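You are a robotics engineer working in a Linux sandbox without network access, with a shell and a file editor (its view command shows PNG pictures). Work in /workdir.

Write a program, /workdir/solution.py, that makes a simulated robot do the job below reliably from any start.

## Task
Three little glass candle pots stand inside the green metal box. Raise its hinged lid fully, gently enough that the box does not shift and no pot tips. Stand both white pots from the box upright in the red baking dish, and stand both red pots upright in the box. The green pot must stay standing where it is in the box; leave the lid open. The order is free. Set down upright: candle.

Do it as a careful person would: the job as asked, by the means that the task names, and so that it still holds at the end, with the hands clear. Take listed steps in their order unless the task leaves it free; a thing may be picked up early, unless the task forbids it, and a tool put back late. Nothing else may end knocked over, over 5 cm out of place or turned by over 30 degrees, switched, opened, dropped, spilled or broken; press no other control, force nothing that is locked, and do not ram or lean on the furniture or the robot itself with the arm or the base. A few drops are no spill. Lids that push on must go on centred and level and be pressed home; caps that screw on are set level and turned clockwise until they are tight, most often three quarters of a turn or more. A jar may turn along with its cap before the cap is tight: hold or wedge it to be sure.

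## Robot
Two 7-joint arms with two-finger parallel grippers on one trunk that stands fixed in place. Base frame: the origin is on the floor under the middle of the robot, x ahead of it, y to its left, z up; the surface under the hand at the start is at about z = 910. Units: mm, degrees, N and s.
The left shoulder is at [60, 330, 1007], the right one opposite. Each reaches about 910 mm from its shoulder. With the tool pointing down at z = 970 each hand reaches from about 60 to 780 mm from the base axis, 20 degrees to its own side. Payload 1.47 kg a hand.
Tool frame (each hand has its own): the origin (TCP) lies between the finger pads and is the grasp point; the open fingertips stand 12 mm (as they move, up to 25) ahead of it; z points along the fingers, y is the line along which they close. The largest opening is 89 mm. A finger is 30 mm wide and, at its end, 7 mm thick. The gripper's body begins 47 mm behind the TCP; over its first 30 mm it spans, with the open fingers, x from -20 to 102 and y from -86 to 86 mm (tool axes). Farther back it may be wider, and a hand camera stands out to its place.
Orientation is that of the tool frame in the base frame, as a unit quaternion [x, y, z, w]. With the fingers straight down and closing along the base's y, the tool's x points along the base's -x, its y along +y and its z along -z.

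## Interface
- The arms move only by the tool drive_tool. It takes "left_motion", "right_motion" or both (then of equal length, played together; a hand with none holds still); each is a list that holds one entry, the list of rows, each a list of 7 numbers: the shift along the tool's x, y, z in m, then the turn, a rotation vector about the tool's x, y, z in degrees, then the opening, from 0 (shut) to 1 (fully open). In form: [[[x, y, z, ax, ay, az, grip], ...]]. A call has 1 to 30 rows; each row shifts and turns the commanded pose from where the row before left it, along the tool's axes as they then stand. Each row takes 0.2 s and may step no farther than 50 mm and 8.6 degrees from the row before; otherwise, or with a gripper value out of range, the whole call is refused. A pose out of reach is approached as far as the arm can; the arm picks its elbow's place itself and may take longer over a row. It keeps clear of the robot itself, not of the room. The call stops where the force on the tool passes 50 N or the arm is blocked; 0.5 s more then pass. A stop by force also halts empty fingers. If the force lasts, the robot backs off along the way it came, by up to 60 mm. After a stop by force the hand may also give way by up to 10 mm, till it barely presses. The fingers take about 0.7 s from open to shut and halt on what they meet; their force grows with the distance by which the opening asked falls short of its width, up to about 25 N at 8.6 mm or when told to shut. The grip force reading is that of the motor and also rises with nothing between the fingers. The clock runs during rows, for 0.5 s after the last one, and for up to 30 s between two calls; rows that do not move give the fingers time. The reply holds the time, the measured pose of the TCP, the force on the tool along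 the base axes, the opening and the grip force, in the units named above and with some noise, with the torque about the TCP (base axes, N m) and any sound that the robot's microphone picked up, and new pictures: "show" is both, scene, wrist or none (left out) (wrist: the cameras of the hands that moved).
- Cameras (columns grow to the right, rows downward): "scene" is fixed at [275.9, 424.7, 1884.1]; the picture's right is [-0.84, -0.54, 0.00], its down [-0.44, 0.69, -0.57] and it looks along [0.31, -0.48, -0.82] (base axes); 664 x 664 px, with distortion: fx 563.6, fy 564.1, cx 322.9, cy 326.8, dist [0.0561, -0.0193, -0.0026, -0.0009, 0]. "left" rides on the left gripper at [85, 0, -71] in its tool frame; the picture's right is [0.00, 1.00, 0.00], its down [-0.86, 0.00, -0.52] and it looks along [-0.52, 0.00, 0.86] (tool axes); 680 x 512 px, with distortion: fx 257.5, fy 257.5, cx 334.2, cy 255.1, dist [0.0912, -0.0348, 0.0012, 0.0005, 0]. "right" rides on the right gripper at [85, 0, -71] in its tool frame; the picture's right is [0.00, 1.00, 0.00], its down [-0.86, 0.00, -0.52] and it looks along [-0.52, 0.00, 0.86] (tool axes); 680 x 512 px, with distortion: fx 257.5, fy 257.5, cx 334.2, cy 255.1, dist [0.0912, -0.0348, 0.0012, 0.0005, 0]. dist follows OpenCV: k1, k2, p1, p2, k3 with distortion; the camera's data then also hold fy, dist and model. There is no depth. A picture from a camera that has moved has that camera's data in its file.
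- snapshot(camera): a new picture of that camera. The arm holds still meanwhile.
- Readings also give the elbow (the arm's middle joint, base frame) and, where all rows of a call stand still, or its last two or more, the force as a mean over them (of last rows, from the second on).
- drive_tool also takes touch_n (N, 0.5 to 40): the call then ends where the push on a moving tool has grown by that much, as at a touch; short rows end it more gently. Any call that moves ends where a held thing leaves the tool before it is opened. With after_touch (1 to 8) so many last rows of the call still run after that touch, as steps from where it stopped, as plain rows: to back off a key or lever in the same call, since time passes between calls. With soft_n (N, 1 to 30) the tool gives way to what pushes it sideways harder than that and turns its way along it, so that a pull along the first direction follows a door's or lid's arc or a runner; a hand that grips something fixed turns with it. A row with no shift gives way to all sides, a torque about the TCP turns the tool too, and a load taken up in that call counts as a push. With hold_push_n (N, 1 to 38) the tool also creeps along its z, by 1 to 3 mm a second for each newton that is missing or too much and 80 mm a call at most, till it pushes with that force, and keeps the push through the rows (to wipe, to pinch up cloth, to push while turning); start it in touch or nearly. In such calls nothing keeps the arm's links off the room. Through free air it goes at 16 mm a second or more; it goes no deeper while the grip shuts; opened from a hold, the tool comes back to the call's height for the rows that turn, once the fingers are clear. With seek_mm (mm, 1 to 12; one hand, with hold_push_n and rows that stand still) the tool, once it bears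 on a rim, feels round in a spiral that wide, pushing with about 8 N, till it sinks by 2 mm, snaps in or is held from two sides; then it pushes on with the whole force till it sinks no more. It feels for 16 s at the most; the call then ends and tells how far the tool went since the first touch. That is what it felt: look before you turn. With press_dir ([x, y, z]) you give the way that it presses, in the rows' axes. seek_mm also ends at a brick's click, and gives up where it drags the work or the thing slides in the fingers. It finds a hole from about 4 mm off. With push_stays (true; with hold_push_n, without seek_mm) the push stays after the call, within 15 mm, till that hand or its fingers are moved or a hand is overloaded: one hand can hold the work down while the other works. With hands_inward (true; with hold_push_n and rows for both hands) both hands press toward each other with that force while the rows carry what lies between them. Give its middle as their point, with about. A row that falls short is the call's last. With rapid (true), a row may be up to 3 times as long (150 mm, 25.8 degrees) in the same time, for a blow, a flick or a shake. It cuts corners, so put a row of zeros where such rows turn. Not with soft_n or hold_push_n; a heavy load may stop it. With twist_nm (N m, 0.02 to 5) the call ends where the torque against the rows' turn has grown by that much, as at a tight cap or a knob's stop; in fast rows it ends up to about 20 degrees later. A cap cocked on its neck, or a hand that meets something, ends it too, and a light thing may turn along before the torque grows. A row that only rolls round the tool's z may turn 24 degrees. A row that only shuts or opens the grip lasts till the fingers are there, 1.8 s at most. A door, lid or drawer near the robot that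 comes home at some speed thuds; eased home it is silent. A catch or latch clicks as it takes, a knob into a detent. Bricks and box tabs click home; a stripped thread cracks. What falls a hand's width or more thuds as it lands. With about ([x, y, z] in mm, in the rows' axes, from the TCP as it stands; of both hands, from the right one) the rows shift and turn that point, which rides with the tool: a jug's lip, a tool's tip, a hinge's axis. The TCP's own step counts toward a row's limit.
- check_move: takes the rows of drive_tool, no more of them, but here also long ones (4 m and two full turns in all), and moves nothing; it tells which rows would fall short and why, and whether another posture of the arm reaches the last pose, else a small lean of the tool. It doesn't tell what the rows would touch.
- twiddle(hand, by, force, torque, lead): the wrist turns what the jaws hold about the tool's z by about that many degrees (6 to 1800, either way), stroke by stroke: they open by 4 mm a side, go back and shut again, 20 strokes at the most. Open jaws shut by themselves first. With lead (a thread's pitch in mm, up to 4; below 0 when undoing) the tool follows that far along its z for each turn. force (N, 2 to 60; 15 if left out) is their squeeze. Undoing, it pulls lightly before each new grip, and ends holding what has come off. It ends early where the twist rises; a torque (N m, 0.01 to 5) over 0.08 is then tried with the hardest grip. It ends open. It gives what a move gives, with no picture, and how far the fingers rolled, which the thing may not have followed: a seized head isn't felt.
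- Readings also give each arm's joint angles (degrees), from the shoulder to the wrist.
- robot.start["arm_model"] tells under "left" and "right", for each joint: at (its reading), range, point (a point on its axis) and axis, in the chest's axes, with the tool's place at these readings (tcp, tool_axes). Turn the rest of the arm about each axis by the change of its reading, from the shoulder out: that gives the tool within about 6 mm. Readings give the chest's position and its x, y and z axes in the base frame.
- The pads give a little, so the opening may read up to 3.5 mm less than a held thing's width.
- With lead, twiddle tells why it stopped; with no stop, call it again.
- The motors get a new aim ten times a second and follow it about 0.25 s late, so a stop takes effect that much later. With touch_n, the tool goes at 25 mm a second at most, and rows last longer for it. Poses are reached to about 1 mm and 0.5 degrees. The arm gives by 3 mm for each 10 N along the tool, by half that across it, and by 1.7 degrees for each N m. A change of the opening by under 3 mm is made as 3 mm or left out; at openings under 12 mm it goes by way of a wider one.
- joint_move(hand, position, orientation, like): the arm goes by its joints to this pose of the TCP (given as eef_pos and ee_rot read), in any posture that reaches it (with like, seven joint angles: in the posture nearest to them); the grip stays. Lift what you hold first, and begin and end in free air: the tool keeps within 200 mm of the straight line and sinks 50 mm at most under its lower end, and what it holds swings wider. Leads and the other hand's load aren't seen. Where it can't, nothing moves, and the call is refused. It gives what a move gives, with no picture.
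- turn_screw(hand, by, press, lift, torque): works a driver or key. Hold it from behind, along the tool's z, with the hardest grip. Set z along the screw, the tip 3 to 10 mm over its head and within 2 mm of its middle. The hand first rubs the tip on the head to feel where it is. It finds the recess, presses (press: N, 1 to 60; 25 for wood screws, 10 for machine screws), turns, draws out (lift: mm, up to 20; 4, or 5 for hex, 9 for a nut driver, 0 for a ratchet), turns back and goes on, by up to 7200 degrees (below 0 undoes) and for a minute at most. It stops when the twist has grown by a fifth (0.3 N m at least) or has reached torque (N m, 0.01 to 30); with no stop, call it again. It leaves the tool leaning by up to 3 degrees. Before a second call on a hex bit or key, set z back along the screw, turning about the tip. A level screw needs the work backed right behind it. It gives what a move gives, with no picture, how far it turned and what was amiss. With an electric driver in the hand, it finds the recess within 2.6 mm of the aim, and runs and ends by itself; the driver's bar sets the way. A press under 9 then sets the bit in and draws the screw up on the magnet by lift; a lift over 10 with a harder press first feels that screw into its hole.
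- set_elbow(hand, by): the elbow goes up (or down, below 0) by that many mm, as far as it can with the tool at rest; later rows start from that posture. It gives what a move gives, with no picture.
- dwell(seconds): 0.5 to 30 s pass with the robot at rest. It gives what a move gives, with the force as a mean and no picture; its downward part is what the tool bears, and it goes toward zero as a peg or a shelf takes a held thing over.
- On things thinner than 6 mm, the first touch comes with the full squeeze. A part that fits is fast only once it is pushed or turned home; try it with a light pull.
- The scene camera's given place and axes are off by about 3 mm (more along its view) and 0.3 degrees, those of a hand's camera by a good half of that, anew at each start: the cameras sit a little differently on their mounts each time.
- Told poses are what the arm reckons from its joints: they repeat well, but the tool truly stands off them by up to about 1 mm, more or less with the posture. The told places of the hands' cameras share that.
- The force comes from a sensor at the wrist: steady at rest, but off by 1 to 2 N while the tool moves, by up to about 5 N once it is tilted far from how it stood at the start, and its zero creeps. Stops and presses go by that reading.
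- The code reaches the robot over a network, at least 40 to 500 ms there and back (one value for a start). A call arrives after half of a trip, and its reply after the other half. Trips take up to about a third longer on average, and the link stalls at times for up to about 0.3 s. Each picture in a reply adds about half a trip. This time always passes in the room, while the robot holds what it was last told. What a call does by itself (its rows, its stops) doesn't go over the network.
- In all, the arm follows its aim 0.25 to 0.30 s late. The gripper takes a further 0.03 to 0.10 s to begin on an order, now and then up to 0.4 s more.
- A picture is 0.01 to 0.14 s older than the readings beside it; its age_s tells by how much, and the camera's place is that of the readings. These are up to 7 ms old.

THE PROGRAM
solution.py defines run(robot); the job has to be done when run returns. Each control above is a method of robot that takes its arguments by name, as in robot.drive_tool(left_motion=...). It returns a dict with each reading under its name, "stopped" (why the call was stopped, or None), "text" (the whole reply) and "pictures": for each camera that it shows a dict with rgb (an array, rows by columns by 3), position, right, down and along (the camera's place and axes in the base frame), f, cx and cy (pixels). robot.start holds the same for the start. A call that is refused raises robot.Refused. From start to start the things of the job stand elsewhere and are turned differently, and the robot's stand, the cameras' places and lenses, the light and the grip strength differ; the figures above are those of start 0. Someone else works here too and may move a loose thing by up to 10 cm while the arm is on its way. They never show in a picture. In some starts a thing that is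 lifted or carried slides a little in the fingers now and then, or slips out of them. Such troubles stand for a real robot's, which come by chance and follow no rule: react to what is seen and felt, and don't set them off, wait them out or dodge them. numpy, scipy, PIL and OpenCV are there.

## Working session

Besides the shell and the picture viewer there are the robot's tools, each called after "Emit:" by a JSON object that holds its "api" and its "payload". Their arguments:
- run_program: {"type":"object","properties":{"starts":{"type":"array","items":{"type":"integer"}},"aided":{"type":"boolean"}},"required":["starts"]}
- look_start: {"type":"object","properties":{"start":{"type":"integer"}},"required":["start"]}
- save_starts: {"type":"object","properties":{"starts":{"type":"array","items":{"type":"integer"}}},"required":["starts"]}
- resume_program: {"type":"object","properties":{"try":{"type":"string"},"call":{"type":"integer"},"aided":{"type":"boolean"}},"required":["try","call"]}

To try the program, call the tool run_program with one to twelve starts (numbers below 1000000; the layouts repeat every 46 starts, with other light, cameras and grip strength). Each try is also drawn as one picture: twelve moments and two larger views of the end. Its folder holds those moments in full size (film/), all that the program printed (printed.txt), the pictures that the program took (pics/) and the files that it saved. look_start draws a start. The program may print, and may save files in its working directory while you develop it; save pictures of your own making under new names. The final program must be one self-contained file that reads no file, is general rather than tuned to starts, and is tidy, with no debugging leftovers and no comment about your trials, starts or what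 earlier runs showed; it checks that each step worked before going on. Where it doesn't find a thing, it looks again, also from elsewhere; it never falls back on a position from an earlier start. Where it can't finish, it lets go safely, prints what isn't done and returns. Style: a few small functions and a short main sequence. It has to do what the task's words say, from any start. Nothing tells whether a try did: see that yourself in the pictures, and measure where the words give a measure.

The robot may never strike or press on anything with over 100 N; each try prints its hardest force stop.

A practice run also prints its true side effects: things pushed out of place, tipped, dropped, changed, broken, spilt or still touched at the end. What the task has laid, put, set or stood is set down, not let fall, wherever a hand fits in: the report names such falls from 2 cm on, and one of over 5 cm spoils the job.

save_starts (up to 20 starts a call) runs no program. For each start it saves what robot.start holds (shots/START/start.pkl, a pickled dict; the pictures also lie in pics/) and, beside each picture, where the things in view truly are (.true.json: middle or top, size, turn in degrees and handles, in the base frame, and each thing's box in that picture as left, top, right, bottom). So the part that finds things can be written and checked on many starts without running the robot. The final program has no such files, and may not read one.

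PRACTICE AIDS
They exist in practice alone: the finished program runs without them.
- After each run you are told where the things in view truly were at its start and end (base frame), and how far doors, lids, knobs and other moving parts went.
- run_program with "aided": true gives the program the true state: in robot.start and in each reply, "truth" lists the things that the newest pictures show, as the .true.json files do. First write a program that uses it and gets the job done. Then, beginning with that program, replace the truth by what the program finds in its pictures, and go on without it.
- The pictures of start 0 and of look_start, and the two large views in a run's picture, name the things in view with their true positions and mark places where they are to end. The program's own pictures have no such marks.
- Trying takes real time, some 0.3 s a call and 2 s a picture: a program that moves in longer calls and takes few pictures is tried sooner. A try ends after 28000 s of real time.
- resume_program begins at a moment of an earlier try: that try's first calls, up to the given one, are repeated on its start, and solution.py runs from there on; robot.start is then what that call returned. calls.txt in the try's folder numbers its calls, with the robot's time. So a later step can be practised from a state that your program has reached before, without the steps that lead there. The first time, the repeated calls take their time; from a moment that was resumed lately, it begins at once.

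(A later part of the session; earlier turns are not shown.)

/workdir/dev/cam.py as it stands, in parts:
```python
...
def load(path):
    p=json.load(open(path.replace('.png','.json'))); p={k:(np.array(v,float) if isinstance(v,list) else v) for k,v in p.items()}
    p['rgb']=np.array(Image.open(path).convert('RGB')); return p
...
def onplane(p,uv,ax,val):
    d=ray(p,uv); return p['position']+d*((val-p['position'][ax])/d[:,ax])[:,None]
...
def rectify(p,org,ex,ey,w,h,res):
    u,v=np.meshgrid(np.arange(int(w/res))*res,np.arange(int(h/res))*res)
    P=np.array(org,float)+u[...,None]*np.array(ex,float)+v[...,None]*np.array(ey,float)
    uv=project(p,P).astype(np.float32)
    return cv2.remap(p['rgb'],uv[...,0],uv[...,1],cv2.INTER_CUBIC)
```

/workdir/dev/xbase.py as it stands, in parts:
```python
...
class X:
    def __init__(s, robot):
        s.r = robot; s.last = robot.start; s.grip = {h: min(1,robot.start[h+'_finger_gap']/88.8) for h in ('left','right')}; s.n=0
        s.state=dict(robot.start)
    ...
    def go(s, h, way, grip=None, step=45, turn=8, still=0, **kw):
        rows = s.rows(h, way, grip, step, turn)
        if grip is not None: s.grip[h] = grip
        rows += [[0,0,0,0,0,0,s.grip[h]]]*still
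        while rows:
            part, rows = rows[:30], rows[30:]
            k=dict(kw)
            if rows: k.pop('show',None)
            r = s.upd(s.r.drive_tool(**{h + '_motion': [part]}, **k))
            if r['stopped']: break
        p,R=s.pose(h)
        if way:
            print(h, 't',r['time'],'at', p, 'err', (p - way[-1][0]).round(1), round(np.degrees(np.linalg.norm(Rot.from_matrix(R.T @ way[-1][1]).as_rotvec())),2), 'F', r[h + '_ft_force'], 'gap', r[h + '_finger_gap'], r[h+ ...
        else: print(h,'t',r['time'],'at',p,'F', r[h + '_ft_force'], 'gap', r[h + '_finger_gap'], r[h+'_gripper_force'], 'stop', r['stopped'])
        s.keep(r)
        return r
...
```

View /workdir/pics/m.png

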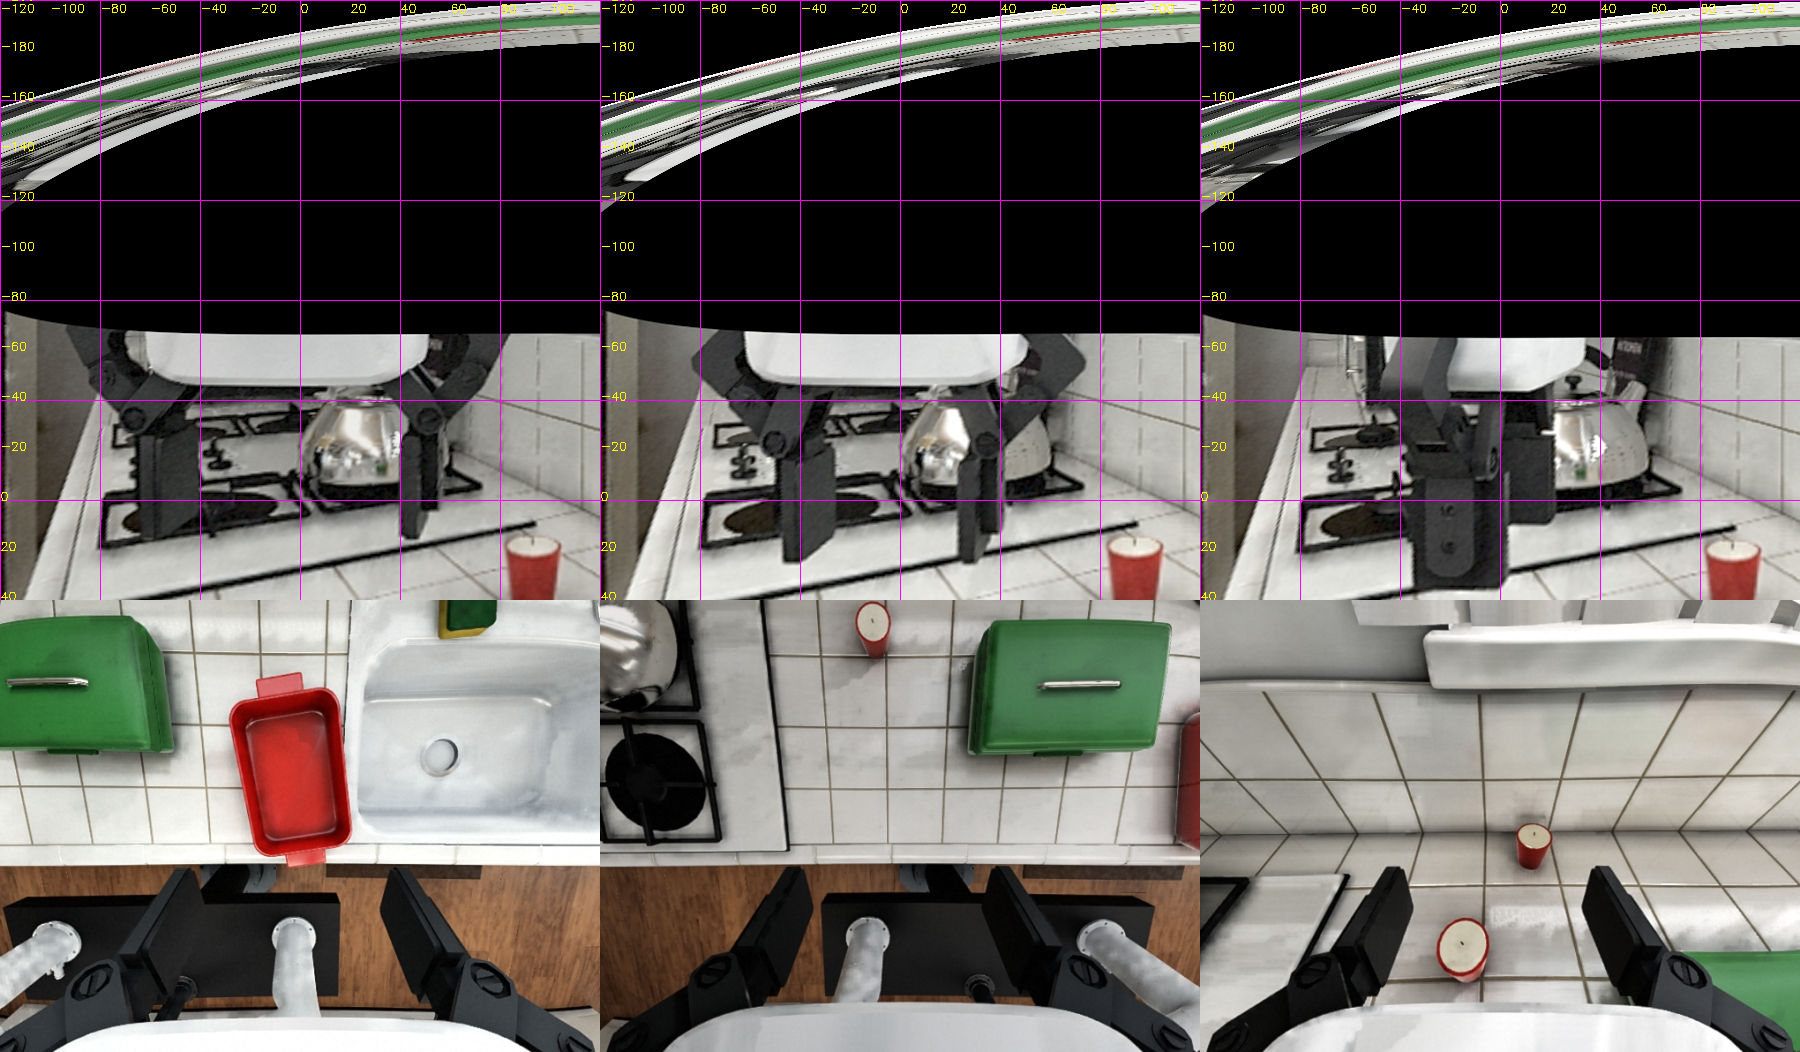

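```bash
cd /workdir; cat > dev/t1.py <<'E'
import sys,glob; sys.path.insert(0,'dev')
from cam import *
np.set_printoptions(precision=1,suppress=True)
a=load('runs/006_start0/pics/007_left.png'); b=load('runs/006_start0/pics/006_left.png'); s=load('shots/0/pics/000_scene.png'); l=load('shots/0/pics/000_left.png')
print(a['position'],a['along'])
print('wall base',onplane(a,[(334,262),(100,264)],2,910), onplane(l,[(334,378)],2,910))
print('edge',onplane(l,[(334,177)],2,910))
for v in (100,60,35,20): print(v,[onplane(a,[(400,v)],0,x)[0] for x in (880,900,920,940,960)])
out=[rectify(p,[x,700,1400],[0,-1,0],[0,0,-1],1000,500,1.5) for p in (s,a) for x in (880,)]
out+= [rectify(p,[x,700,1400],[0,-1,0],[0,0,-1],1000,500,1.5) for p in (load('shots/2/pics/000_scene.png'),load('shots/18/pics/000_scene.png')) for x in (900,)]
r=load('runs/007_start0/pics/002_right.png')
d=[rectify(r,[700,-180,z],[0,-1,0],[-1,0,0],333,380,0.75) for z in (968,915)]
c=load('runs/004_start0/pics/004_left.png')
e=rectify(c,[725,181,1010],[0,1,0],[0,0,-1],333/3,380/3,0.25); e=rectify(c,[725,225,1010],[0,1,0],[0,0,-1],333/3,380/3,0.25)
top=np.vstack([np.hstack(out[:2]),np.hstack(out[2:])]); bot=np.hstack(d+[e]); print(top.shape,bot.shape)
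Image.fromarray(np.vstack([top,bot[:,:top.shape[1]]])).save('pics/m.png')
E
python3 dev/t1.py
```

```text
[ 653.1  251.1 1200.8] [ 0.7 -0.  -0.7]
wall base [[919.5 248.8 910. ]
 [918.4 588.2 910. ]] [[917.6 136.3 910. ]]
edge [[326.1 136.8 910. ]]
100 [array([ 880. ,  198.9, 1137.3]), array([ 900. ,  194.2, 1131.7]), array([ 920. ,  189.6, 1126.1]), array([ 940. ,  185. , 1120.5]), array([ 960. ,  180.4, 1114.9])]
60 [array([ 880. ,  203.7, 1161.3]), array([ 900. ,  199.5, 1157.8]), array([ 920. ,  195.3, 1154.4]), array([ 940. ,  191.1, 1150.9]), array([ 960. ,  186.9, 1147.4])]
35 [array([ 880. ,  206.2, 1174.2]), array([ 900. ,  202.3, 1171.9]), array([ 920. ,  198.3, 1169.5]), array([ 940. ,  194.4, 1167.2]), array([ 960. ,  190.4, 1164.9])]
20 [array([ 880. ,  207.6, 1181.3]), array([ 900. ,  203.8, 1179.6]), array([ 920. ,  200. , 1177.9]), array([ 940. ,  196.1, 1176.2]), array([ 960. ,  192.3, 1174.5])]
(666, 1332, 3) (506, 1332, 3)
```

View /workdir/pics/m.png

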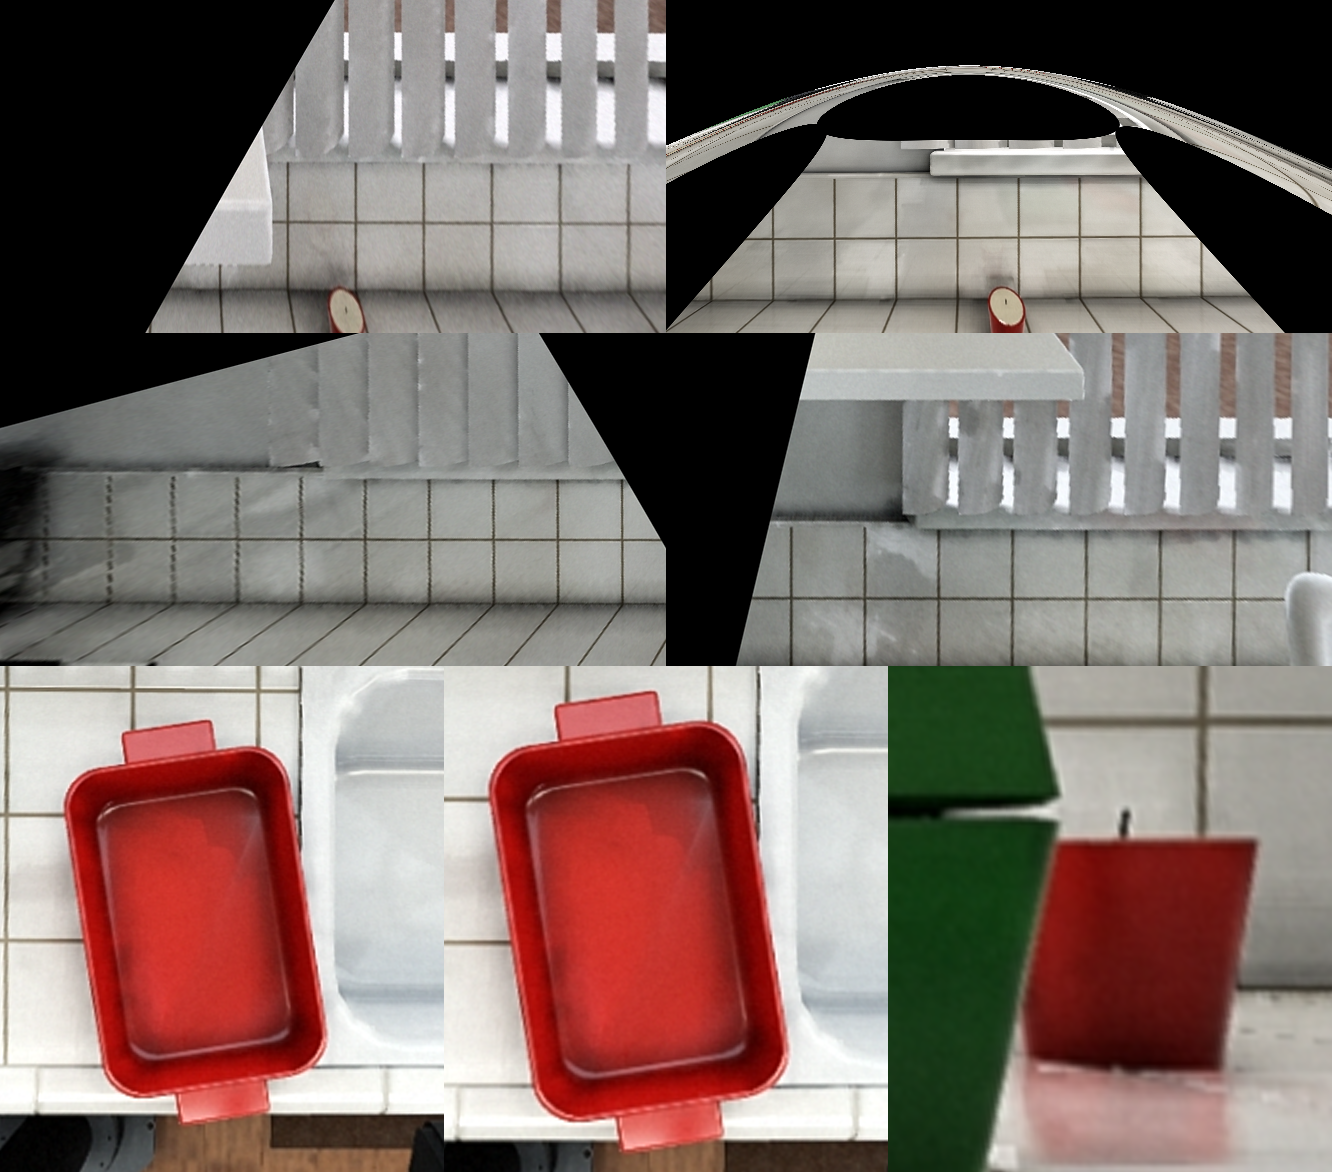

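```bash
cd /workdir; cat > dev/t1.py <<'E'
import sys,glob; sys.path.insert(0,'dev')
from cam import *
rows=[]
res=4.6
for s in range(40):
    p=load(f'shots/{s}/pics/000_scene.png')
    im=rectify(p,[1150,600,910],[0,-1,0],[-1,0,0],1150,950,res).copy()
    px=lambda x,y:(int((600-y)/res),int((1150-x)/res))
    for x in range(300,1101,200): cv2.line(im,px(x,600),px(x,560),(255,0,255),1); cv2.putText(im,str(x),px(x,560),0,.3,(255,0,255))
    cv2.putText(im,str(s),(200,200),0,.6,(0,255,255),2)
    rows.append(im)
Image.fromarray(np.vstack([np.hstack(rows[i:i+8]) for i in range(0,40,8)])).save('pics/m.png')
E
python3 dev/t1.py
```

```text
(no output)
```

View /workdir/pics/m.png

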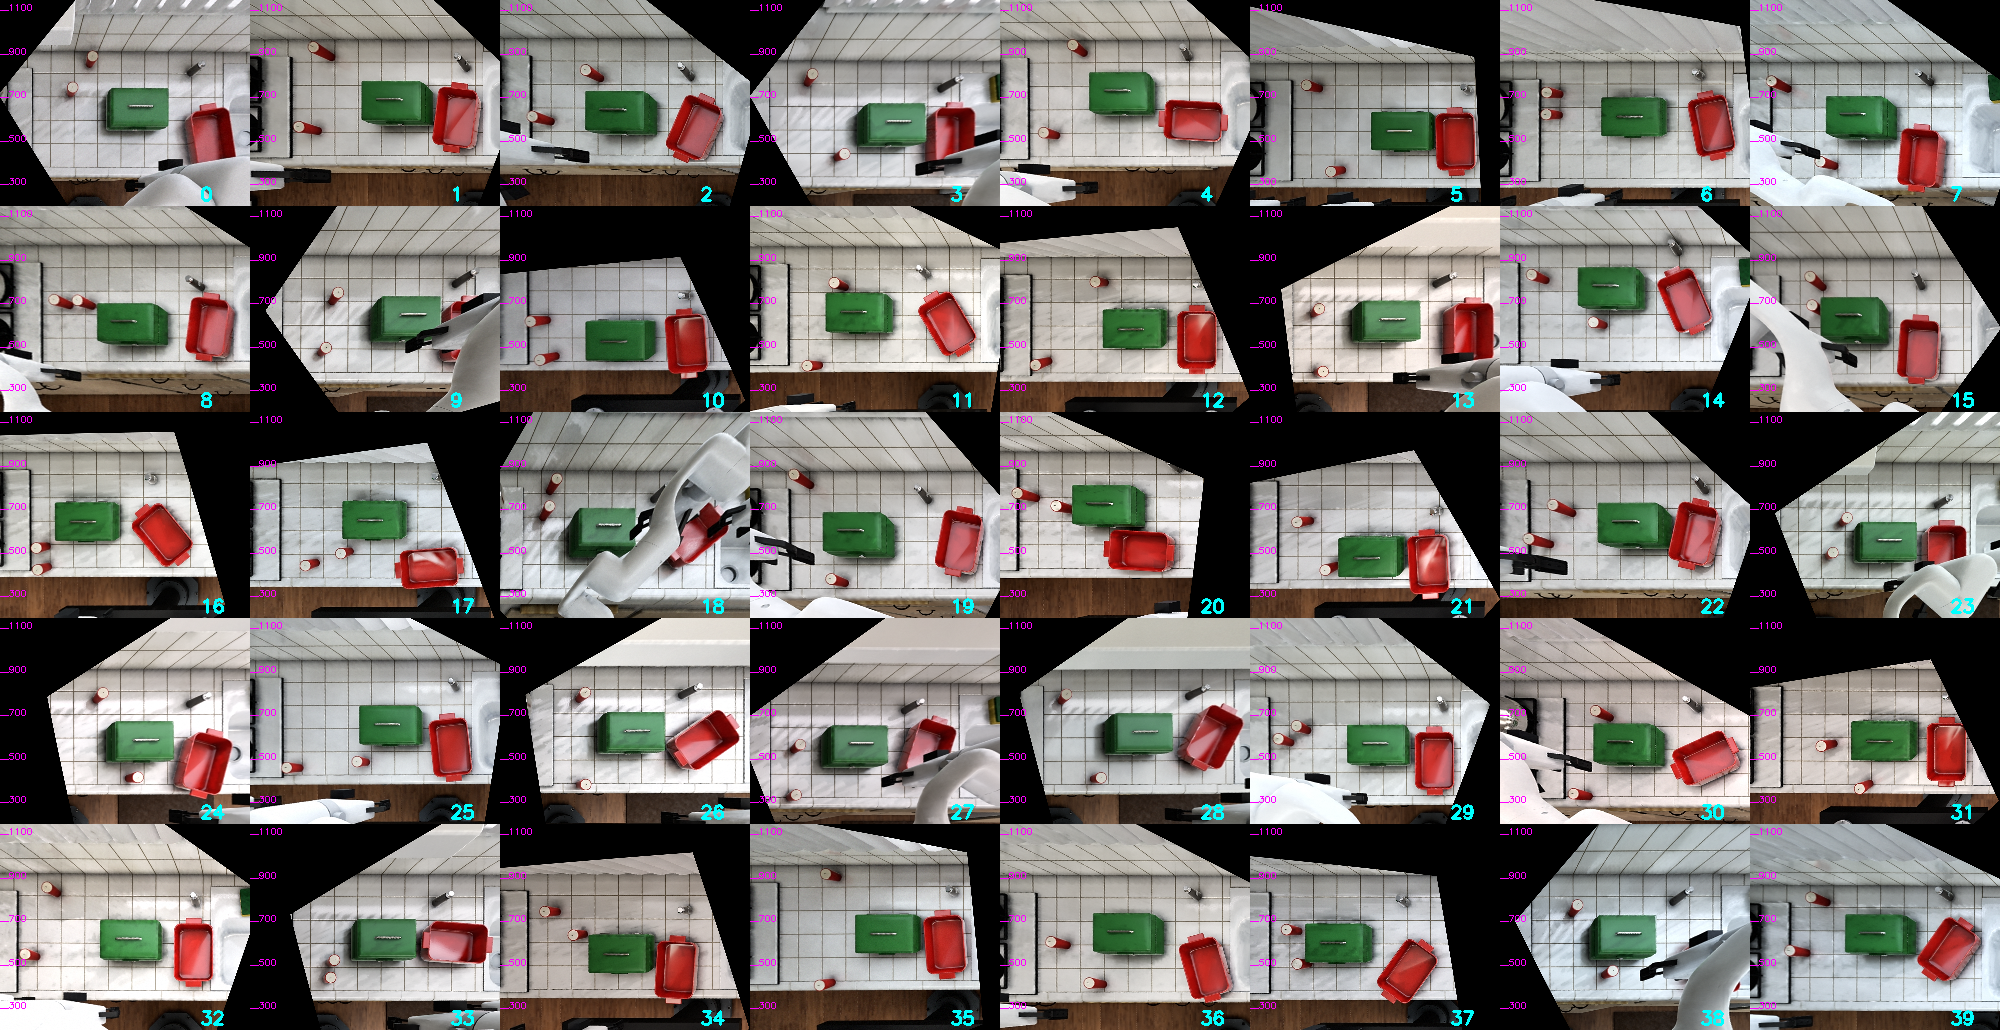

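```bash
mkdir -p /workdir/src; cd /workdir; cat > src/1_head.py <<'E'
"""Open the green cash box, move its two white pots to the red dish and the two red pots into it.

Every round surveys the counter afresh and takes the next step that is still due, so a step
that failed or a thing that was moved is met by the round after it.

Units are mm, degrees and N. A pose is [x, y, z, heading, tilt, roll, gap]: the fingers lean by
tilt from straight down toward heading, and with roll 0 the hand's camera is on the upper side.
"""
from dataclasses import dataclass, field, replace
from itertools import product

import cv2
import numpy as np
from scipy.optimize import least_squares
from scipy.spatial.transform import Rotation

X, Y, Z, HEADING, TILT, ROLL, GAP = range(7)
SIDE = {"left": 1, "right": -1}
UP = np.array([0.0, 0.0, 1.0])
COUNTER = 910.0
WIDE = 88.8                         # the hand's largest opening

POT_HEIGHT, POT_TOP, POT_FOOT, POT_WAX = 55.0, 25.0, 19.5, 22.5     # height and radii
GRIP_DEPTH = 15.0                   # of the TCP under a pot's rim
GRIP_OPEN, GRIP_SHUT = 62.0, 36.0
LIFT = 90.0

# The box's frame lies under its middle, x toward the hinge. A point of the lid is
# (distance from the hinge toward the lip, height over the lid's lower edge).
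BOX_HALF, BOX_FLOOR, BOX_RIM = (83.0, 123.0), 914.0, 963.0
HINGE_X, HINGE_Z, LID_OPEN = 86.0, 964.0, 105.0
LID_FRONT, LID_TOP, LIP = 169.0, 28.0, (176.5, 2.5)
DISH_HALF, DISH_FLOOR, DISH_RIM = (125.0, 85.0), 915.0, 968.0


class Setback(Exception):
    """A step did not go as planned; the next survey shows what is left of it."""


@dataclass(eq=False)
class Pot:
    colour: str
    foot: np.ndarray
    axis: np.ndarray = field(default_factory=UP.copy)

    @property
    def upright(self):
        return self.axis[2] > 0.97


@dataclass
class World:
    box: np.ndarray                 # x, y, yaw
    lid: float
    dish: np.ndarray                # x, y, yaw
    pots: list
    wall: float = 0.0               # up to this x the room is known to be free

    def without(self, *pots):
        return replace(self, pots=[pot for pot in self.pots if pot not in pots])

    def place_of(self, point):
        for name, frame, half in (("box", self.box, BOX_HALF), ("dish", self.dish, DISH_HALF)):
            if np.all(np.abs(to_frame(frame, point)[:2]) < half):
                return name
        return "counter"

    def floor_at(self, point):
        return {"box": BOX_FLOOR, "dish": DISH_FLOOR, "counter": COUNTER}[self.place_of(point)]


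# ---------------------------------------------------------------- geometry

def turn_about(axis, degrees):
    cross = np.cross(np.eye(3), axis)
    angle = np.radians(degrees)[..., None, None]
    return np.eye(3) + np.sin(angle) * cross + (1 - np.cos(angle)) * cross @ cross


def tool_axes(pose):
    return (turn_about(UP, pose[..., HEADING]) @ turn_about([0, 1, 0], 180 - pose[..., TILT])
            @ turn_about(UP, 180 + pose[..., ROLL]))


def to_frame(frame, points):
    return (points - np.array([frame[0], frame[1], 0])) @ turn_about(UP, frame[2])


def from_frame(frame, points):
    return np.asarray(points, float) @ turn_about(UP, frame[2]).T + [frame[0], frame[1], 0]


def lid_point(angle, out, up, side=0.0):
    """A point of the lid in the box's frame, with the lid raised by angle."""
    cos, sin = np.cos(np.radians(angle)), np.sin(np.radians(angle))
    return np.stack(np.broadcast_arrays(HINGE_X - out * cos + up * sin, side,
                                        HINGE_Z + out * sin + up * cos), -1)


def circle(radius, count):
    angle = np.arange(count) * 2 * np.pi / count
    return radius * np.stack([np.cos(angle), np.sin(angle), 0 * angle], -1)


def moved(pose, shift=(0, 0, 0), gap=None):
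    pose = np.array(pose, float)
    pose[..., :3] += shift
    if gap is not None:
        pose[..., GAP] = gap
    return pose


def in_steps(keys, step):
    """The poses from the first key on through the others, at most step mm (or step / 5 degrees) apart."""
    keys = np.stack(np.broadcast_arrays(*keys), -2)
    poses = []
    for i in range(keys.shape[-2] - 1):
        start, change = keys[..., i, :], keys[..., i + 1, :] - keys[..., i, :]
        length = max(np.linalg.norm(change[..., :3], axis=-1).max(), np.abs(change[..., GAP]).max(),
                     5 * np.abs(change[..., HEADING:GAP]).sum(-1).max())
        count = max(1, int(np.ceil(length / step)))
        poses += [start + change * (k + 1) / count for k in range(count)]
    return np.stack(poses, -2)


def finger_reach(gap):
    """How far the fingertips stand ahead of the TCP: they swing on 55 mm links."""
    return np.sqrt(55.0 ** 2 - (gap / 2 - 8.9) ** 2) - 30.0

E
cat > src/2_arm.py <<'E'

# ---------------------------------------------------------------- the arms

class Arm:
    """One arm: its kinematics, the pose that it was last sent to and its latest readings."""

    def __init__(self, robot, name, readings):
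        self.robot, self.name, self.side, self.readings = robot, name, SIDE[name], readings
        model = robot.start["arm_model"][name]
        chest, axes = np.array(readings["chest position"]), np.array(readings["chest axes"])
        self.zero, self.range = np.array(model["at"]), np.array(model["range"])
        self.points, self.tcp = chest + model["point"] @ axes, chest + model["tcp"] @ axes
        self.axes, self.tool = model["axis"] @ axes, (model["tool_axes"] @ axes).T
        self.shoulder = self.points[1]
        self.post = np.array([400.0, 320.0 * self.side, 1220.0, -15.0 * self.side, 40.0, 0.0, WIDE])
        self.pose = self.aim = self.other = None
        self.lens_shift = np.zeros(3)

    def read(self, name):
        return np.array(self.readings[f"{self.name}_{name}"], float)

    @property
    def joints(self):
        return self.read("joint angles")

    def measured(self):
        return self.read("eef_pos"), Rotation.from_quat(self.read("ee_rot")).as_matrix()

    def bearing(self, point):
        return np.degrees(np.arctan2(point[Y] - self.shoulder[Y], point[X] - self.shoulder[X]))

    def forward(self, joints):
        """The TCP, the tool's axes and each joint's point and axis, for arrays of joint angles."""
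        turn, shift, points, axes = np.eye(3), np.zeros(3), [], []
        for i in range(7):
            point = turn @ self.points[i] + shift
            turn = turn @ turn_about(self.axes[i], joints[..., i] - self.zero[i])
            shift = point - turn @ self.points[i]
            points.append(point + 0 * shift)
            axes.append(turn @ self.axes[i])
        return turn @ self.tcp + shift, turn @ self.tool, np.stack(points, -2), np.stack(axes, -2)

    def follow(self, joints, poses):
        """The joint angles along paths, moving them as little as can be, and by how much each pose is missed."""
        joints = np.broadcast_to(joints, poses.shape[:-2] + (7,))
        wanted, trace = tool_axes(poses), []
        for i in range(poses.shape[-2]):
            for _ in range(3):
                tcp, tool, points, axes = self.forward(joints)
                error = np.concatenate([(poses[..., i, :3] - tcp) / 300,
                                        np.cross(tool, wanted[..., i, :, :], axis=-2).sum(-1) / 2], -1)
                rates = np.concatenate([np.cross(axes, tcp[..., None, :] - points) / 300, axes], -1)
                square = np.swapaxes(rates, -1, -2) @ rates + 3e-4 * np.eye(6)
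                change = (rates @ np.linalg.solve(square, error[..., None]))[..., 0]
                joints = joints + np.degrees(np.clip(change, -0.3, 0.3))
            trace.append(joints)
        trace = np.stack(trace, -2)
        return trace, np.linalg.norm(self.forward(trace)[0] - poses[..., :3], axis=-1)

    def links(self, joints):
        """Middles of balls of 55 mm radius that cover the arm from the elbow to the hand."""
        tcp, tool, points, axes = self.forward(joints)
        elbow, wrist, flange = points[..., 3, :], points[..., 5, :], points[..., 6, :]
        forearm = axes[..., 4, :] * self.side
        balls = [wrist + forearm * back for back in (0, 70, 140, 210, 280, 340)]
        balls += [flange - tool[..., 2] * back for back in (-10, 40, 90)]
        return np.stack(balls + [elbow], -2)

    def post_joints(self):
        upright = np.array([15.0, -30.0, 0.0, 110.0, 0.0, 60.0, 0.0])
        return self.follow(upright, np.tile(self.post, (12, 1)))[0][-1]

    def take_post(self):
        """Go by the joints, through free air, to where the hand waits and looks."""
        quaternion = Rotation.from_matrix(tool_axes(self.post)).as_quat()
        reply = self.robot.joint_move(hand=self.name, position=self.post[:3].tolist(),
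                                      orientation=quaternion.tolist(), like=self.post_joints().tolist())
        self.readings.update(reply)
        self.pose, self.aim = moved(self.post, gap=self.read("finger_gap")), self.measured()
        if np.linalg.norm(self.aim[0] - self.post[:3]) > 10:
            raise Setback(f"the {self.name} hand did not get to its post")
        self.drive(self.post, rest=2)

    def drive(self, *keys, step=40.0, rest=0, **options):
        """Move through the key poses and stand still for rest rows. Tells why it stopped early, or None."""
        poses = in_steps([self.pose, *keys] + [keys[-1]] * rest, step)
        for part in np.array_split(poses, -(-len(poses) // 30)):
            rows = []
            for pose in part:
                (place, axes), self.aim = self.aim, (pose[:3], tool_axes(pose))
                turn = Rotation.from_matrix(axes.T @ self.aim[1]).as_rotvec(degrees=True)
                rows.append(np.r_[(pose[:3] - place) @ axes / 1000, turn, min(1, pose[GAP] / WIDE)].tolist())
            reply = self.robot.drive_tool(**{f"{self.name}_motion": [rows]}, **options)
            self.readings.update(reply)
            place, axes = self.measured()
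            if reply["stopped"] or np.linalg.norm(place - self.aim[0]) > 6:
                passed = np.vstack([self.pose, part])
                off = (np.linalg.norm(passed[:, :3] - place, axis=1)
                       + 200 * np.linalg.norm(tool_axes(passed) - axes, axis=(1, 2)))
                self.pose, self.aim = np.r_[place, passed[off.argmin(), 3:]], (place, axes)
                return reply["stopped"] or "fell short"
            self.pose = part[-1]
        return None

    def move(self, *keys, **options):
        stopped = self.drive(*keys, **options)
        if stopped:
            raise Setback(f"the {self.name} hand's move ended early: {stopped}")

E
cat > src/3_plan.py <<'E'

# ---------------------------------------------------------------- clearance and routes

def hand_points(gap):
    """Points on the hand in the tool's frame for arrays of openings, and the room that each needs."""
    half, tip = gap / 2, finger_reach(gap)
    knee = 86 - 0.36 * (WIDE - gap)
    finger = [(half + out, tip - back) for out, back in
              ((0, 0), (7, 0), (0, 13), (13, 12), (0, 26), (13, 24), (0, 38), (14, 34), (21, 44))]
    finger += [((half + 21 + knee) / 2, (tip - 94) / 2), (knee, -52), (knee - 5, -75)]
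    points = [(x, s * y, z) for y, z in finger for x in (-15, 0, 15) for s in (-1, 1)]
    room = [2.0] * len(points)
    body = list(product((-20, 20), (-50, -25, 0, 25, 50), (-47,)))
    body += product((-38, 38), (-50, -25, 0, 25, 50), (-75, -100, -125))
    body += product((70, 105), (-25, 0, 25), (-52, -75, -100))
    points += body
    room += [8.0] * len(body)
    return np.stack([np.stack(np.broadcast_arrays(*point, gap)[:3], -1) for point in points], -2), np.array(room)


def off_block(offset, half, corner=0.0):
    """Signed distance from a block, or from a rectangle, with rounded corners."""
    over = np.abs(offset) - half + corner
    return np.linalg.norm(np.maximum(over, 0), axis=-1) + np.minimum(over.max(-1), 0) - corner


def off_tray(local, half, corner, rim, taper):
    height = local[..., 2] - rim
    across = off_block(local[..., :2], half, corner) + 1.5 - taper * np.minimum(height, 0)
    return np.hypot(across, np.maximum(height, 0)) - 1.5


def off_lid(local, angle):
    offset = local - lid_point(angle, 0, 0)
    along, normal = lid_point(angle, 1, 0) - lid_point(angle, 0, 0), lid_point(angle, 0, 1) - lid_point(angle, 0, 0)
    inside = np.stack([offset @ along - 88, offset[..., 1], offset @ normal - 14], -1)
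    return np.minimum(off_block(inside, (89, 124, 14)), off_block(inside - (0, 0, 22), (5, 55, 8)))


def off_pot(points, pot):
    offset = points - pot.foot
    height = offset @ pot.axis
    radius = np.linalg.norm(offset - height[..., None] * pot.axis, axis=-1)
    return off_block(np.stack([radius, height - 30], -1), (POT_TOP, 30))


def off_things(world, points):
    """Distance from the things on the counter and from the back wall, with what overhangs from it."""
    distances = [off_tray(to_frame(world.dish, points), DISH_HALF, 30, DISH_RIM, 0.2),
                 off_block(to_frame(world.dish, points) - (0, 0, DISH_RIM), (12.5, 35, 3)) + 1e3,
                 world.wall - points[..., 0],
                 np.hypot(np.maximum(world.wall - 45 - points[..., 0], 0), np.maximum(1125 - points[..., 2], 0))]
    ear = np.abs(to_frame(world.dish, points) - (0, 0, DISH_RIM - 3)) - (DISH_HALF[0] + 12, 0, 0)
    distances[1] = off_block(ear, (13, 35, 3))
    if world.lid is not None:
        local = to_frame(world.box, points)
        distances += [off_tray(local, BOX_HALF, 8, BOX_RIM, 0.13), off_lid(local, world.lid)]
    return np.min(distances + [off_pot(points, pot) for pot in world.pots], 0)


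def rate(arm, world, joints, poses, load=None):
    """Costs of paths (inf if they touch something or overtax the arm) and the joint angles at their ends.

    load holds points on a carried pot, from the TCP in the tool's axes."""
    trace, miss = arm.follow(joints, poses)
    axes = np.swapaxes(tool_axes(poses), -1, -2)
    local, needs = hand_points(poses[..., GAP])
    hand, links = local @ axes + poses[..., None, :3], arm.links(trace)
    room = np.minimum((np.minimum(off_things(world, hand), hand[..., 2] - COUNTER - 4) - needs).min(-1),
                      np.minimum(off_things(world, links), links[..., 2] - COUNTER).min(-1) - 70)
    if load is not None:
        room = np.minimum(room, off_things(world, load @ axes + poses[..., None, :3]).min(-1) - 3)
    rival = np.vstack([arm.other.links(arm.other.joints), arm.other.read("eef_pos")])
    own = np.concatenate([links, poses[..., None, :3]], -2)
    room = np.minimum(room, np.linalg.norm(own[..., None, :] - rival, axis=-1).min((-1, -2)) - 170).min(-1)

    slack = np.minimum(trace - arm.range[:, 0], arm.range[:, 1] - trace).min((-1, -2))
    bend, wrist = trace[..., 3].min(-1), np.abs(trace[..., 5]).min(-1)
    swing = np.abs(np.diff(trace, axis=-2, prepend=trace[..., :1, :])).max((-1, -2))
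    fine = (room > 0) & (miss.max(-1) < 1) & (slack > 12) & (bend > 33) & (swing < 22)
    cost = (np.maximum(14 - room, 0) ** 2 / 20 + np.maximum(55 - bend, 0) / 8 + np.maximum(25 - wrist, 0) / 10
            + np.maximum(40 - slack, 0) / 10)
    return np.where(fine, cost, np.inf), trace[..., -1, :]


def route(arm, world, joints, start, end, load=None):
    """Key poses of the best free way from start to end and the joint angles there, or None."""
    ways = []
    for nearer, level in product((np.inf, min(start[X], end[X]), world.box[0] - 50, world.box[0] - 170),
                                 (0, 1090, 1160)):
        bends = np.array([start, end])
        bends[:, X], bends[:, Z] = np.minimum(bends[:, X], nearer), np.maximum(bends[:, Z], level)
        ways.append([start, *bends, end])
    ways = np.array(ways)
    cost, ends = rate(arm, world, joints, in_steps(np.swapaxes(ways, 0, 1), 25), load)
    cost = cost + np.linalg.norm(np.diff(ways[..., :3], axis=1), axis=-1).sum(1) / 100
    best = cost.argmin()
    return (list(ways[best, 1:]), ends[best]) if np.isfinite(cost[best]) else None


def travel(arm, world, end, load=None):
    way = route(arm, world, arm.joints, arm.pose, end, load)
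    if way is None:
        raise Setback(f"no free way for the {arm.name} hand")
    arm.move(*way[0], step=40 if load is None else 22)


def rate_from_post(arm, world, keys, step, load=None):
    """Costs of paths that the arm would begin in the posture it gets on coming from its post."""
    joints = arm.follow(arm.post_joints(), in_steps([arm.post, keys[0]], 70))[0][..., -1, :]
    return rate(arm, world, joints, in_steps([keys[0], *keys], step), load)[0]


# ---------------------------------------------------------------- planning a pot's move

def hover(pose):
    """The pose from which the hand comes down on a pot: over it and, the more it leans, a little short of it."""
    back = np.clip(pose[..., TILT] - 25, 0, None) * 1.3
    heading = np.radians(pose[..., HEADING])
    return moved(pose, np.stack([-back * np.cos(heading), -back * np.sin(heading), 0 * back + LIFT], -1))


def descent(pose):
    return [hover(pose), moved(pose, 25 * UP), pose]


def grip_poses(arm, foot, tilt):
    """Poses all round the arm's side of a standing pot."""
    place = foot + (POT_HEIGHT - GRIP_DEPTH) * UP
    return np.array([[*place, arm.bearing(foot) + turn, tilt, 0, GRIP_OPEN] for turn in range(-90, 91, 10)])


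def pot_points(tilt):
    """Points on an upright pot in a hand that leans by tilt, in the tool's frame."""
    points = np.vstack([circle(POT_TOP, 12) + GRIP_DEPTH * UP, circle(23, 12) - 12 * UP,
                        circle(POT_FOOT, 12) + (GRIP_DEPTH - POT_HEIGHT) * UP])
    return points @ tool_axes(np.array([0, 0, 0, 0, tilt, 0, 0.0]))


def rank_grips(arm, world, spots, tilt, load=None):
    """(cost, pose) of the ways to come down on any of the spots, given as (cost, foot), best first."""
    poses = np.vstack([grip_poses(arm, foot, tilt) for _, foot in spots])
    cost = np.repeat([cost for cost, _ in spots], len(poses) // len(spots))
    cost = cost + np.abs(poses[:, HEADING] - [arm.bearing(pose) for pose in poses]) / 45
    cost = cost + rate_from_post(arm, world, descent(poses), 20, load)
    return [(cost[i], poses[i]) for i in np.argsort(cost) if np.isfinite(cost[i])]


def free_spots(world, place):
    """(cost, foot) of the spots in the box, in the dish or on the counter where a pot can stand."""
    if place == "box":
        frame, spots = world.box, [(abs(x) / 25, (x, y, BOX_FLOOR)) for x in (0, -25) for y in (-74, 0, 74)]
    elif place == "dish":
        frame, spots = world.dish, [(0, (x, 0, DISH_FLOOR)) for x in (-45, 45)]
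        spots += [(2, (x, y, DISH_FLOOR)) for x, y in ((0, 0), (-65, -15), (-65, 15), (65, -15), (65, 15))]
    else:
        frame, spots = world.box, [(y / 200, (x, y, COUNTER)) for x in (-60, -15, 30) for y in (190, 225, 260)]
    spots = [(cost, from_frame(frame, foot)) for cost, foot in spots]
    apart = 110 if place == "counter" else 62
    return [(cost, foot) for cost, foot in spots if world.place_of(foot) == place
            and all(np.linalg.norm((pot.foot - foot)[:2]) > apart for pot in world.pots)]


def plan_carry(arms, world, pot, place):
    """(cost, arm, grip pose) of the best way to bring a standing pot to a place, or None."""
    rest = world.without(pot)
    spots, options = free_spots(rest, place), []
    for arm in sorted(arms, key=lambda arm: -arm.side * (pot.foot + spots[0][1])[Y]) if spots else ():
        for tilt in (22, 30, 14, 38, 46, 54):
            grips = rank_grips(arm, rest, [(0, pot.foot)], tilt)
            ends = rank_grips(arm, rest, spots, tilt, pot_points(tilt)) if grips else []
            for (cost, grip), (end_cost, end) in product(grips[:2], ends[:2]):
                options.append((cost + end_cost + abs(tilt - 22) / 16, arm, grip, end))
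        for cost, arm, grip, end in sorted(options, key=lambda option: option[0])[:8]:
            way = route(arm, world, arm.post_joints(), arm.post, hover(grip))
            if way and route(arm, rest, way[1], hover(grip), hover(end), pot_points(grip[TILT])):
                return cost, arm, grip
        options = []
    return None


# ---------------------------------------------------------------- planning the lid's raising

def fork_pose(box, arm, edge, pitch, heading, depth, gap):
    """The pose with one finger over the other and a point of the box on the lower one, depth from its tip."""
    pose = np.array([0, 0, 0, box[2] + heading, 90 - pitch, 90 * arm.side, gap])
    pose[:3] = from_frame(box, edge) - tool_axes(pose) @ [0, arm.side * gap / 2, finger_reach(gap) - depth]
    return pose


def lid_path(box, arm, side, first_pitch, last_pitch, last_heading, last_angle):
    """Key poses to get a finger under the lip, to lift it a little, to swing the lid up, and to draw back.

    The lip keeps its place on the finger while the lid is heavy, as rubbing would drag the box. Then the
    fingers close loosely round the lid's edge, so that the upper one holds it back when it tips over."""
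    def at(angle, point, depth, gap):
        late = np.clip((angle - 45) / 45, 0, 1)
        pitch = np.interp(angle, (0, 40, 90), (first_pitch, 42, last_pitch))
        return fork_pose(box, arm, lid_point(angle, *point, side), pitch, late * last_heading, depth, gap)

    depth = (LIP[0] - LID_FRONT - 1) / np.cos(np.radians(first_pitch))
    under = moved(at(0, LIP, depth, 80), -5 * UP)
    before = moved(under, -25 * tool_axes(under)[:, 2])
    swing = [at(angle, LIP, depth, 80) for angle in range(0, 43, 6)]
    swing += [at(angle, *key) for angle, *key in (
        (48, (172, 1), 12, 80), (54, (166, 0), 16, 76), (60, (166, 0), 22, 60), (66, (166, 0), 27, 44),
        (72, (166, 0), 29, 34), (78, (165, 0), 28, 34), (84, (163, 0), 26, 34), (90, (161, 0), 24, 36),
        (95, (159, 0), 22, 38), (100, (157, 0), 20, 40)) if angle <= last_angle]
    loose = moved(swing[-1], gap=70)
    return [moved(before, 70 * UP), before, under], swing[:3], swing[3:], [loose, moved(loose, -70 * tool_axes(loose)[:, 2])]


def plan_lid(arms, world):
    """(cost, arm, settings of lid_path) for the best way to raise the lid, or None."""
    options = []
    for arm, last_angle in product(arms, (100, 95, 90)):
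        if any(option[1] is arm for option in options):
            continue
        settings = [(side, first, last, turn * arm.bearing(world.box), last_angle) for side, first, last, turn in
                    product((-27, 27), (35, 42, 50), (34, 40, 46, 52), (0, 0.6))]
        keys = np.array([sum(lid_path(world.box, arm, *setting), []) for setting in settings])
        cost = rate_from_post(arm, replace(world, lid=None), list(np.swapaxes(keys, 0, 1)), 25)
        cost += [(first - 35) / 8 + (52 - last) / 6 + abs(heading) / 6 + (100 - last_angle)
                 for _, first, last, heading, _ in settings]
        if np.isfinite(cost.min()):
            options.append((cost.min(), arm, settings[cost.argmin()]))
    return min(options, key=lambda option: option[0], default=None)


def blocks_lid(world, pot):
    return off_lid(to_frame(world.box, pot.foot + circle(POT_TOP, 12) + POT_HEIGHT * UP), LID_OPEN).min() < 20

E
cat > dev/offline.py <<'E'
import sys,json,pickle,time,glob,numpy as np
ns={}
def build(parts=None):
    src=''.join(open(f).read() for f in (parts or sorted(glob.glob('/workdir/src/*.py'))))
    import types; m=types.ModuleType('sol'); sys.modules['sol']=m; exec(compile(src,'sol','exec'),m.__dict__); return m
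class FakeRobot:
    def __init__(s,n): s.start=pickle.load(open(f'/workdir/shots/{n}/start.pkl','rb'))
def truth(n):
    th={}
    for c in ['scene','left','right']:
        for t in json.load(open(f'/workdir/shots/{n}/pics/000_{c}.true.json'))['things']:
            th[(t['name'],tuple(t.get('centre',t.get('top'))))]=t
    return list(th.values())
def world_of(S,n):
    T=truth(n); lid=[t for t in T if t['name']=='cash box lid'][0]; d=[t for t in T if t['name']=='dish'][0]
    pots=[S.Pot('red',np.array([*t['centre'][:2],910.])) for t in T if t['name']=='votive candle']
    w=S.World(np.array([lid['pivot'][0]-86,lid['pivot'][1],0.]),0.,np.array([*d['top'][:2],d['yaw']]),pots)
    w.wall=max([p.foot[0]+55 for p in pots]+[w.box[0]+86+170,w.dish[0]+200])
    return w
def arms_of(S,n):
    r=FakeRobot(n); rd=dict(r.start); arms=[S.Arm(r,h,rd) for h in ('left','right')]
    arms[0].other,arms[1].other=arms[1],arms[0]
    for a in arms:
        rd[a.name+'_joint angles']=a.post_joints(); rd[a.name+'_eef_pos']=a.post[:3]; a.pose=a.post.copy()
    return arms
E
cat > dev/t2.py <<'E'
import sys; sys.path.insert(0,'dev')
from offline import *
from dataclasses import replace
S=build(); np.set_printoptions(precision=0,suppress=True,linewidth=200)
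def f(p): return 'NONE' if p is None else f'{p[1].name[0]} c{p[0]:.1f} '+(f'h{p[2][3]:.0f} t{p[2][4]:.0f}' if isinstance(p[2],np.ndarray) else str(np.round(p[2])))
for n in map(int,sys.argv[1:]):
    t0=time.time(); w=world_of(S,n); arms=arms_of(S,n)
    if n==0: print([a.post_joints() for a in arms])
    o=f'{n} lid: {f(S.plan_lid(arms,w))} |'
    ins=[S.Pot(c,S.from_frame(w.box,[0,y,914])) for c,y in (('white',-75),('green',0),('white',75))]
    wo=replace(w,lid=105.,pots=w.pots+ins)
    for p in (ins[0],ins[2]): o+=f' W {f(S.plan_carry(arms,wo,p,"dish"))}'
    wo=replace(w,lid=105.,pots=w.pots+ins[1:2])
    for p in w.pots:
        pl=S.plan_carry(arms,wo,p,"box"); o+=f' | R{p.foot[:2]} {f(pl)} {"BLOCKS" if S.blocks_lid(w,p) else ""}'
        if pl is None or pl[0]>10: o+=f' stage {f(S.plan_carry(arms,w,p,"counter"))}'
    print(o,f'{time.time()-t0:.0f}s',flush=True)
E
export OMP_NUM_THREADS=1 OPENBLAS_NUM_THREADS=1; python3 dev/t2.py 0 4 11 14 20 24
```

```text
[array([ 12., -53.,  -9., 132.,  -1.,  61., -11.]), array([ 12., -53.,  -9., 132.,  -1.,  61., -11.])]
0 lid: l c0.7 [ 27.  35.  52.  -0. 100.] | W r c1.3 h84 t22 W r c1.2 h85 t22 | R[861. 195.] NONE  stage l c15.6 h0 t54 | R[725. 281.] l c2.2 h-4 t14  5s
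4 lid: l c3.3 [ 27.  35.  34.  -0. 100.] | W r c1.8 h82 t22 W r c7.8 h72 t30 | R[912. 210.] NONE  stage l c14.8 h2 t54 | R[533. 338.] l c2.8 h1 t22  4s
11 lid: l c0.6 [ 27.  35.  52.  -0. 100.] | W r c1.3 h88 t22 W r c5.3 h78 t30 | R[783. 157.] NONE BLOCKS stage NONE | R[423. 274.] l c3.5 h-9 t14  5s
14 lid: l c9.2 [ 27.  35.  34.  -0. 100.] | W r c8.5 h74 t38 W NONE | R[809. 392.] l c5.9 h5 t30  | R[602. 125.] l c6.3 h-1 t30  5s
20 lid: l c7.3 [ 27.  50.  40.  -0. 100.] | W r c2.8 h75 t22 W l c1.6 h-78 t22 | R[703. 267.] l c2.5 h-6 t22  | R[757. 433.] l c2.5 h8 t22  6s
24 lid: l c7.8 [-27.  50.  52.  -0. 100.] | W r c1.5 h87 t22 W r c1.3 h89 t22 | R[778. 161.] NONE  stage NONE | R[414.  12.] r c2.0 h44 t14  5s
```

```bash
cd /workdir; cat > dev/e4.py <<'E'

def run(robot):
    rd=dict(robot.start); arms=[Arm(robot,h,rd) for h in SIDE]; L,R=arms; L.other,R.other=R,L
    import pickle
    for a in arms:
        a.take_post(); print(a.joints,a.post_joints().round(1),a.read('eef_pos'),rd['time'])
    for a in arms: robot.snapshot(camera=a.name)
    L.move(np.array([520,150,1080,0,0,0,62.]),rest=2)
    R.move(np.array([520,-200,1100,80,50,0,WIDE]),np.array([520,-190,1130,90,105,0,WIDE])*[1,1,1,.9,1,1,1],rest=2)
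    print(R.joints,L.read('eef_pos'),L.read('finger_gap'))
    robot.snapshot(camera='right')
    L.move(np.array([520,150,1080,-90,0,0,62.]),rest=2)
    robot.snapshot(camera='right')
E
cat src/1_head.py src/2_arm.py dev/e4.py > solution.py
sed -i 's/np.array(\[520,-190,1130,90,105,0,WIDE\])\*\[1,1,1,.9,1,1,1\]/np.array([560,-150,1130,70,85,0,WIDE])/' solution.py
```

```text
(no output)
```

Emit:
{"api": "run_program", "payload": {"starts": [0]}}

```text
start 0: the program ran to its end; ended at 19 s after 11 calls; force stops 0; side effects: none; picture: runs/008_start0/film.png
truly, at the start (base frame, mm): cash box lid middle [630.0, 0.0, 986.0], turned to -0.0 degrees (shut 0.0, open 105.0); dish top [509.0, -330.0, 915.0], turned -171.0 degrees; votive candle middle [861.0, 195.0, 937.0], turned 151.0 degrees; votive candle middle [725.0, 281.0, 937.0], turned 115.0 degrees; baking dish middle [509.0, -330.0, 939.0], turned -171.0 degrees
truly, at the end (base frame, mm): cash box lid middle [630.0, 0.0, 986.0], turned to -0.0 degrees (shut 0.0, open 105.0); dish top [509.0, -330.0, 915.0], turned -171.0 degrees; votive candle middle [861.0, 195.0, 937.0], turned 151.0 degrees; votive candle middle [725.0, 281.0, 937.0], turned 115.0 degrees; cash box middle [632.0, 0.0, 936.0], turned -90.0 degrees; baking dish middle [509.0, -330.0, 939.0], turned -171.0 degrees; pull-out bread board middle [584.0, 160.0, 777.0], slid to 0.0 (shut 0.0, open 300.0); pepper shaker middle [822.0, -270.0, 948.0], turned 0.0 degrees; utensil drawer middle [540.0, 125.0, 674.0], slid to 0.0 (shut 0.0, open 390.0)
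truly, parts that move: cash box lid turns from 0 (shut) to 105 (open) degrees: -0 at the start, -0 to -0 on the way, -0 at the end; pull-out bread board slides from 0 (shut) to 300 (open) mm: 0 at the start, 0 to 0 on the way, 0 at the end; utensil drawer slides from 0 (shut) to 390 (open) mm: 0 at the start, 0 to 0 on the way, 0 at the end
[ 1.190e+01 -5.280e+01 -9.100e+00  1.323e+02 -1.000e-01  6.070e+01
 -1.130e+01] [ 12.4 -52.8  -9.4 132.2  -0.5  60.7 -10.9] [ 400.   319.7 1220. ] 4.5
[ 1.180e+01 -5.280e+01 -9.100e+00  1.322e+02 -1.000e-01  6.090e+01
 -1.100e+01] [ 12.4 -52.8  -9.4 132.2  -0.5  60.7 -10.9] [ 399.5 -320.5 1220.3] 9.0
[  93.   -55.2  -72.4  130.6   48.4   24.6 -104.7] [ 519.7  149.9 1080.1] 62.0
```

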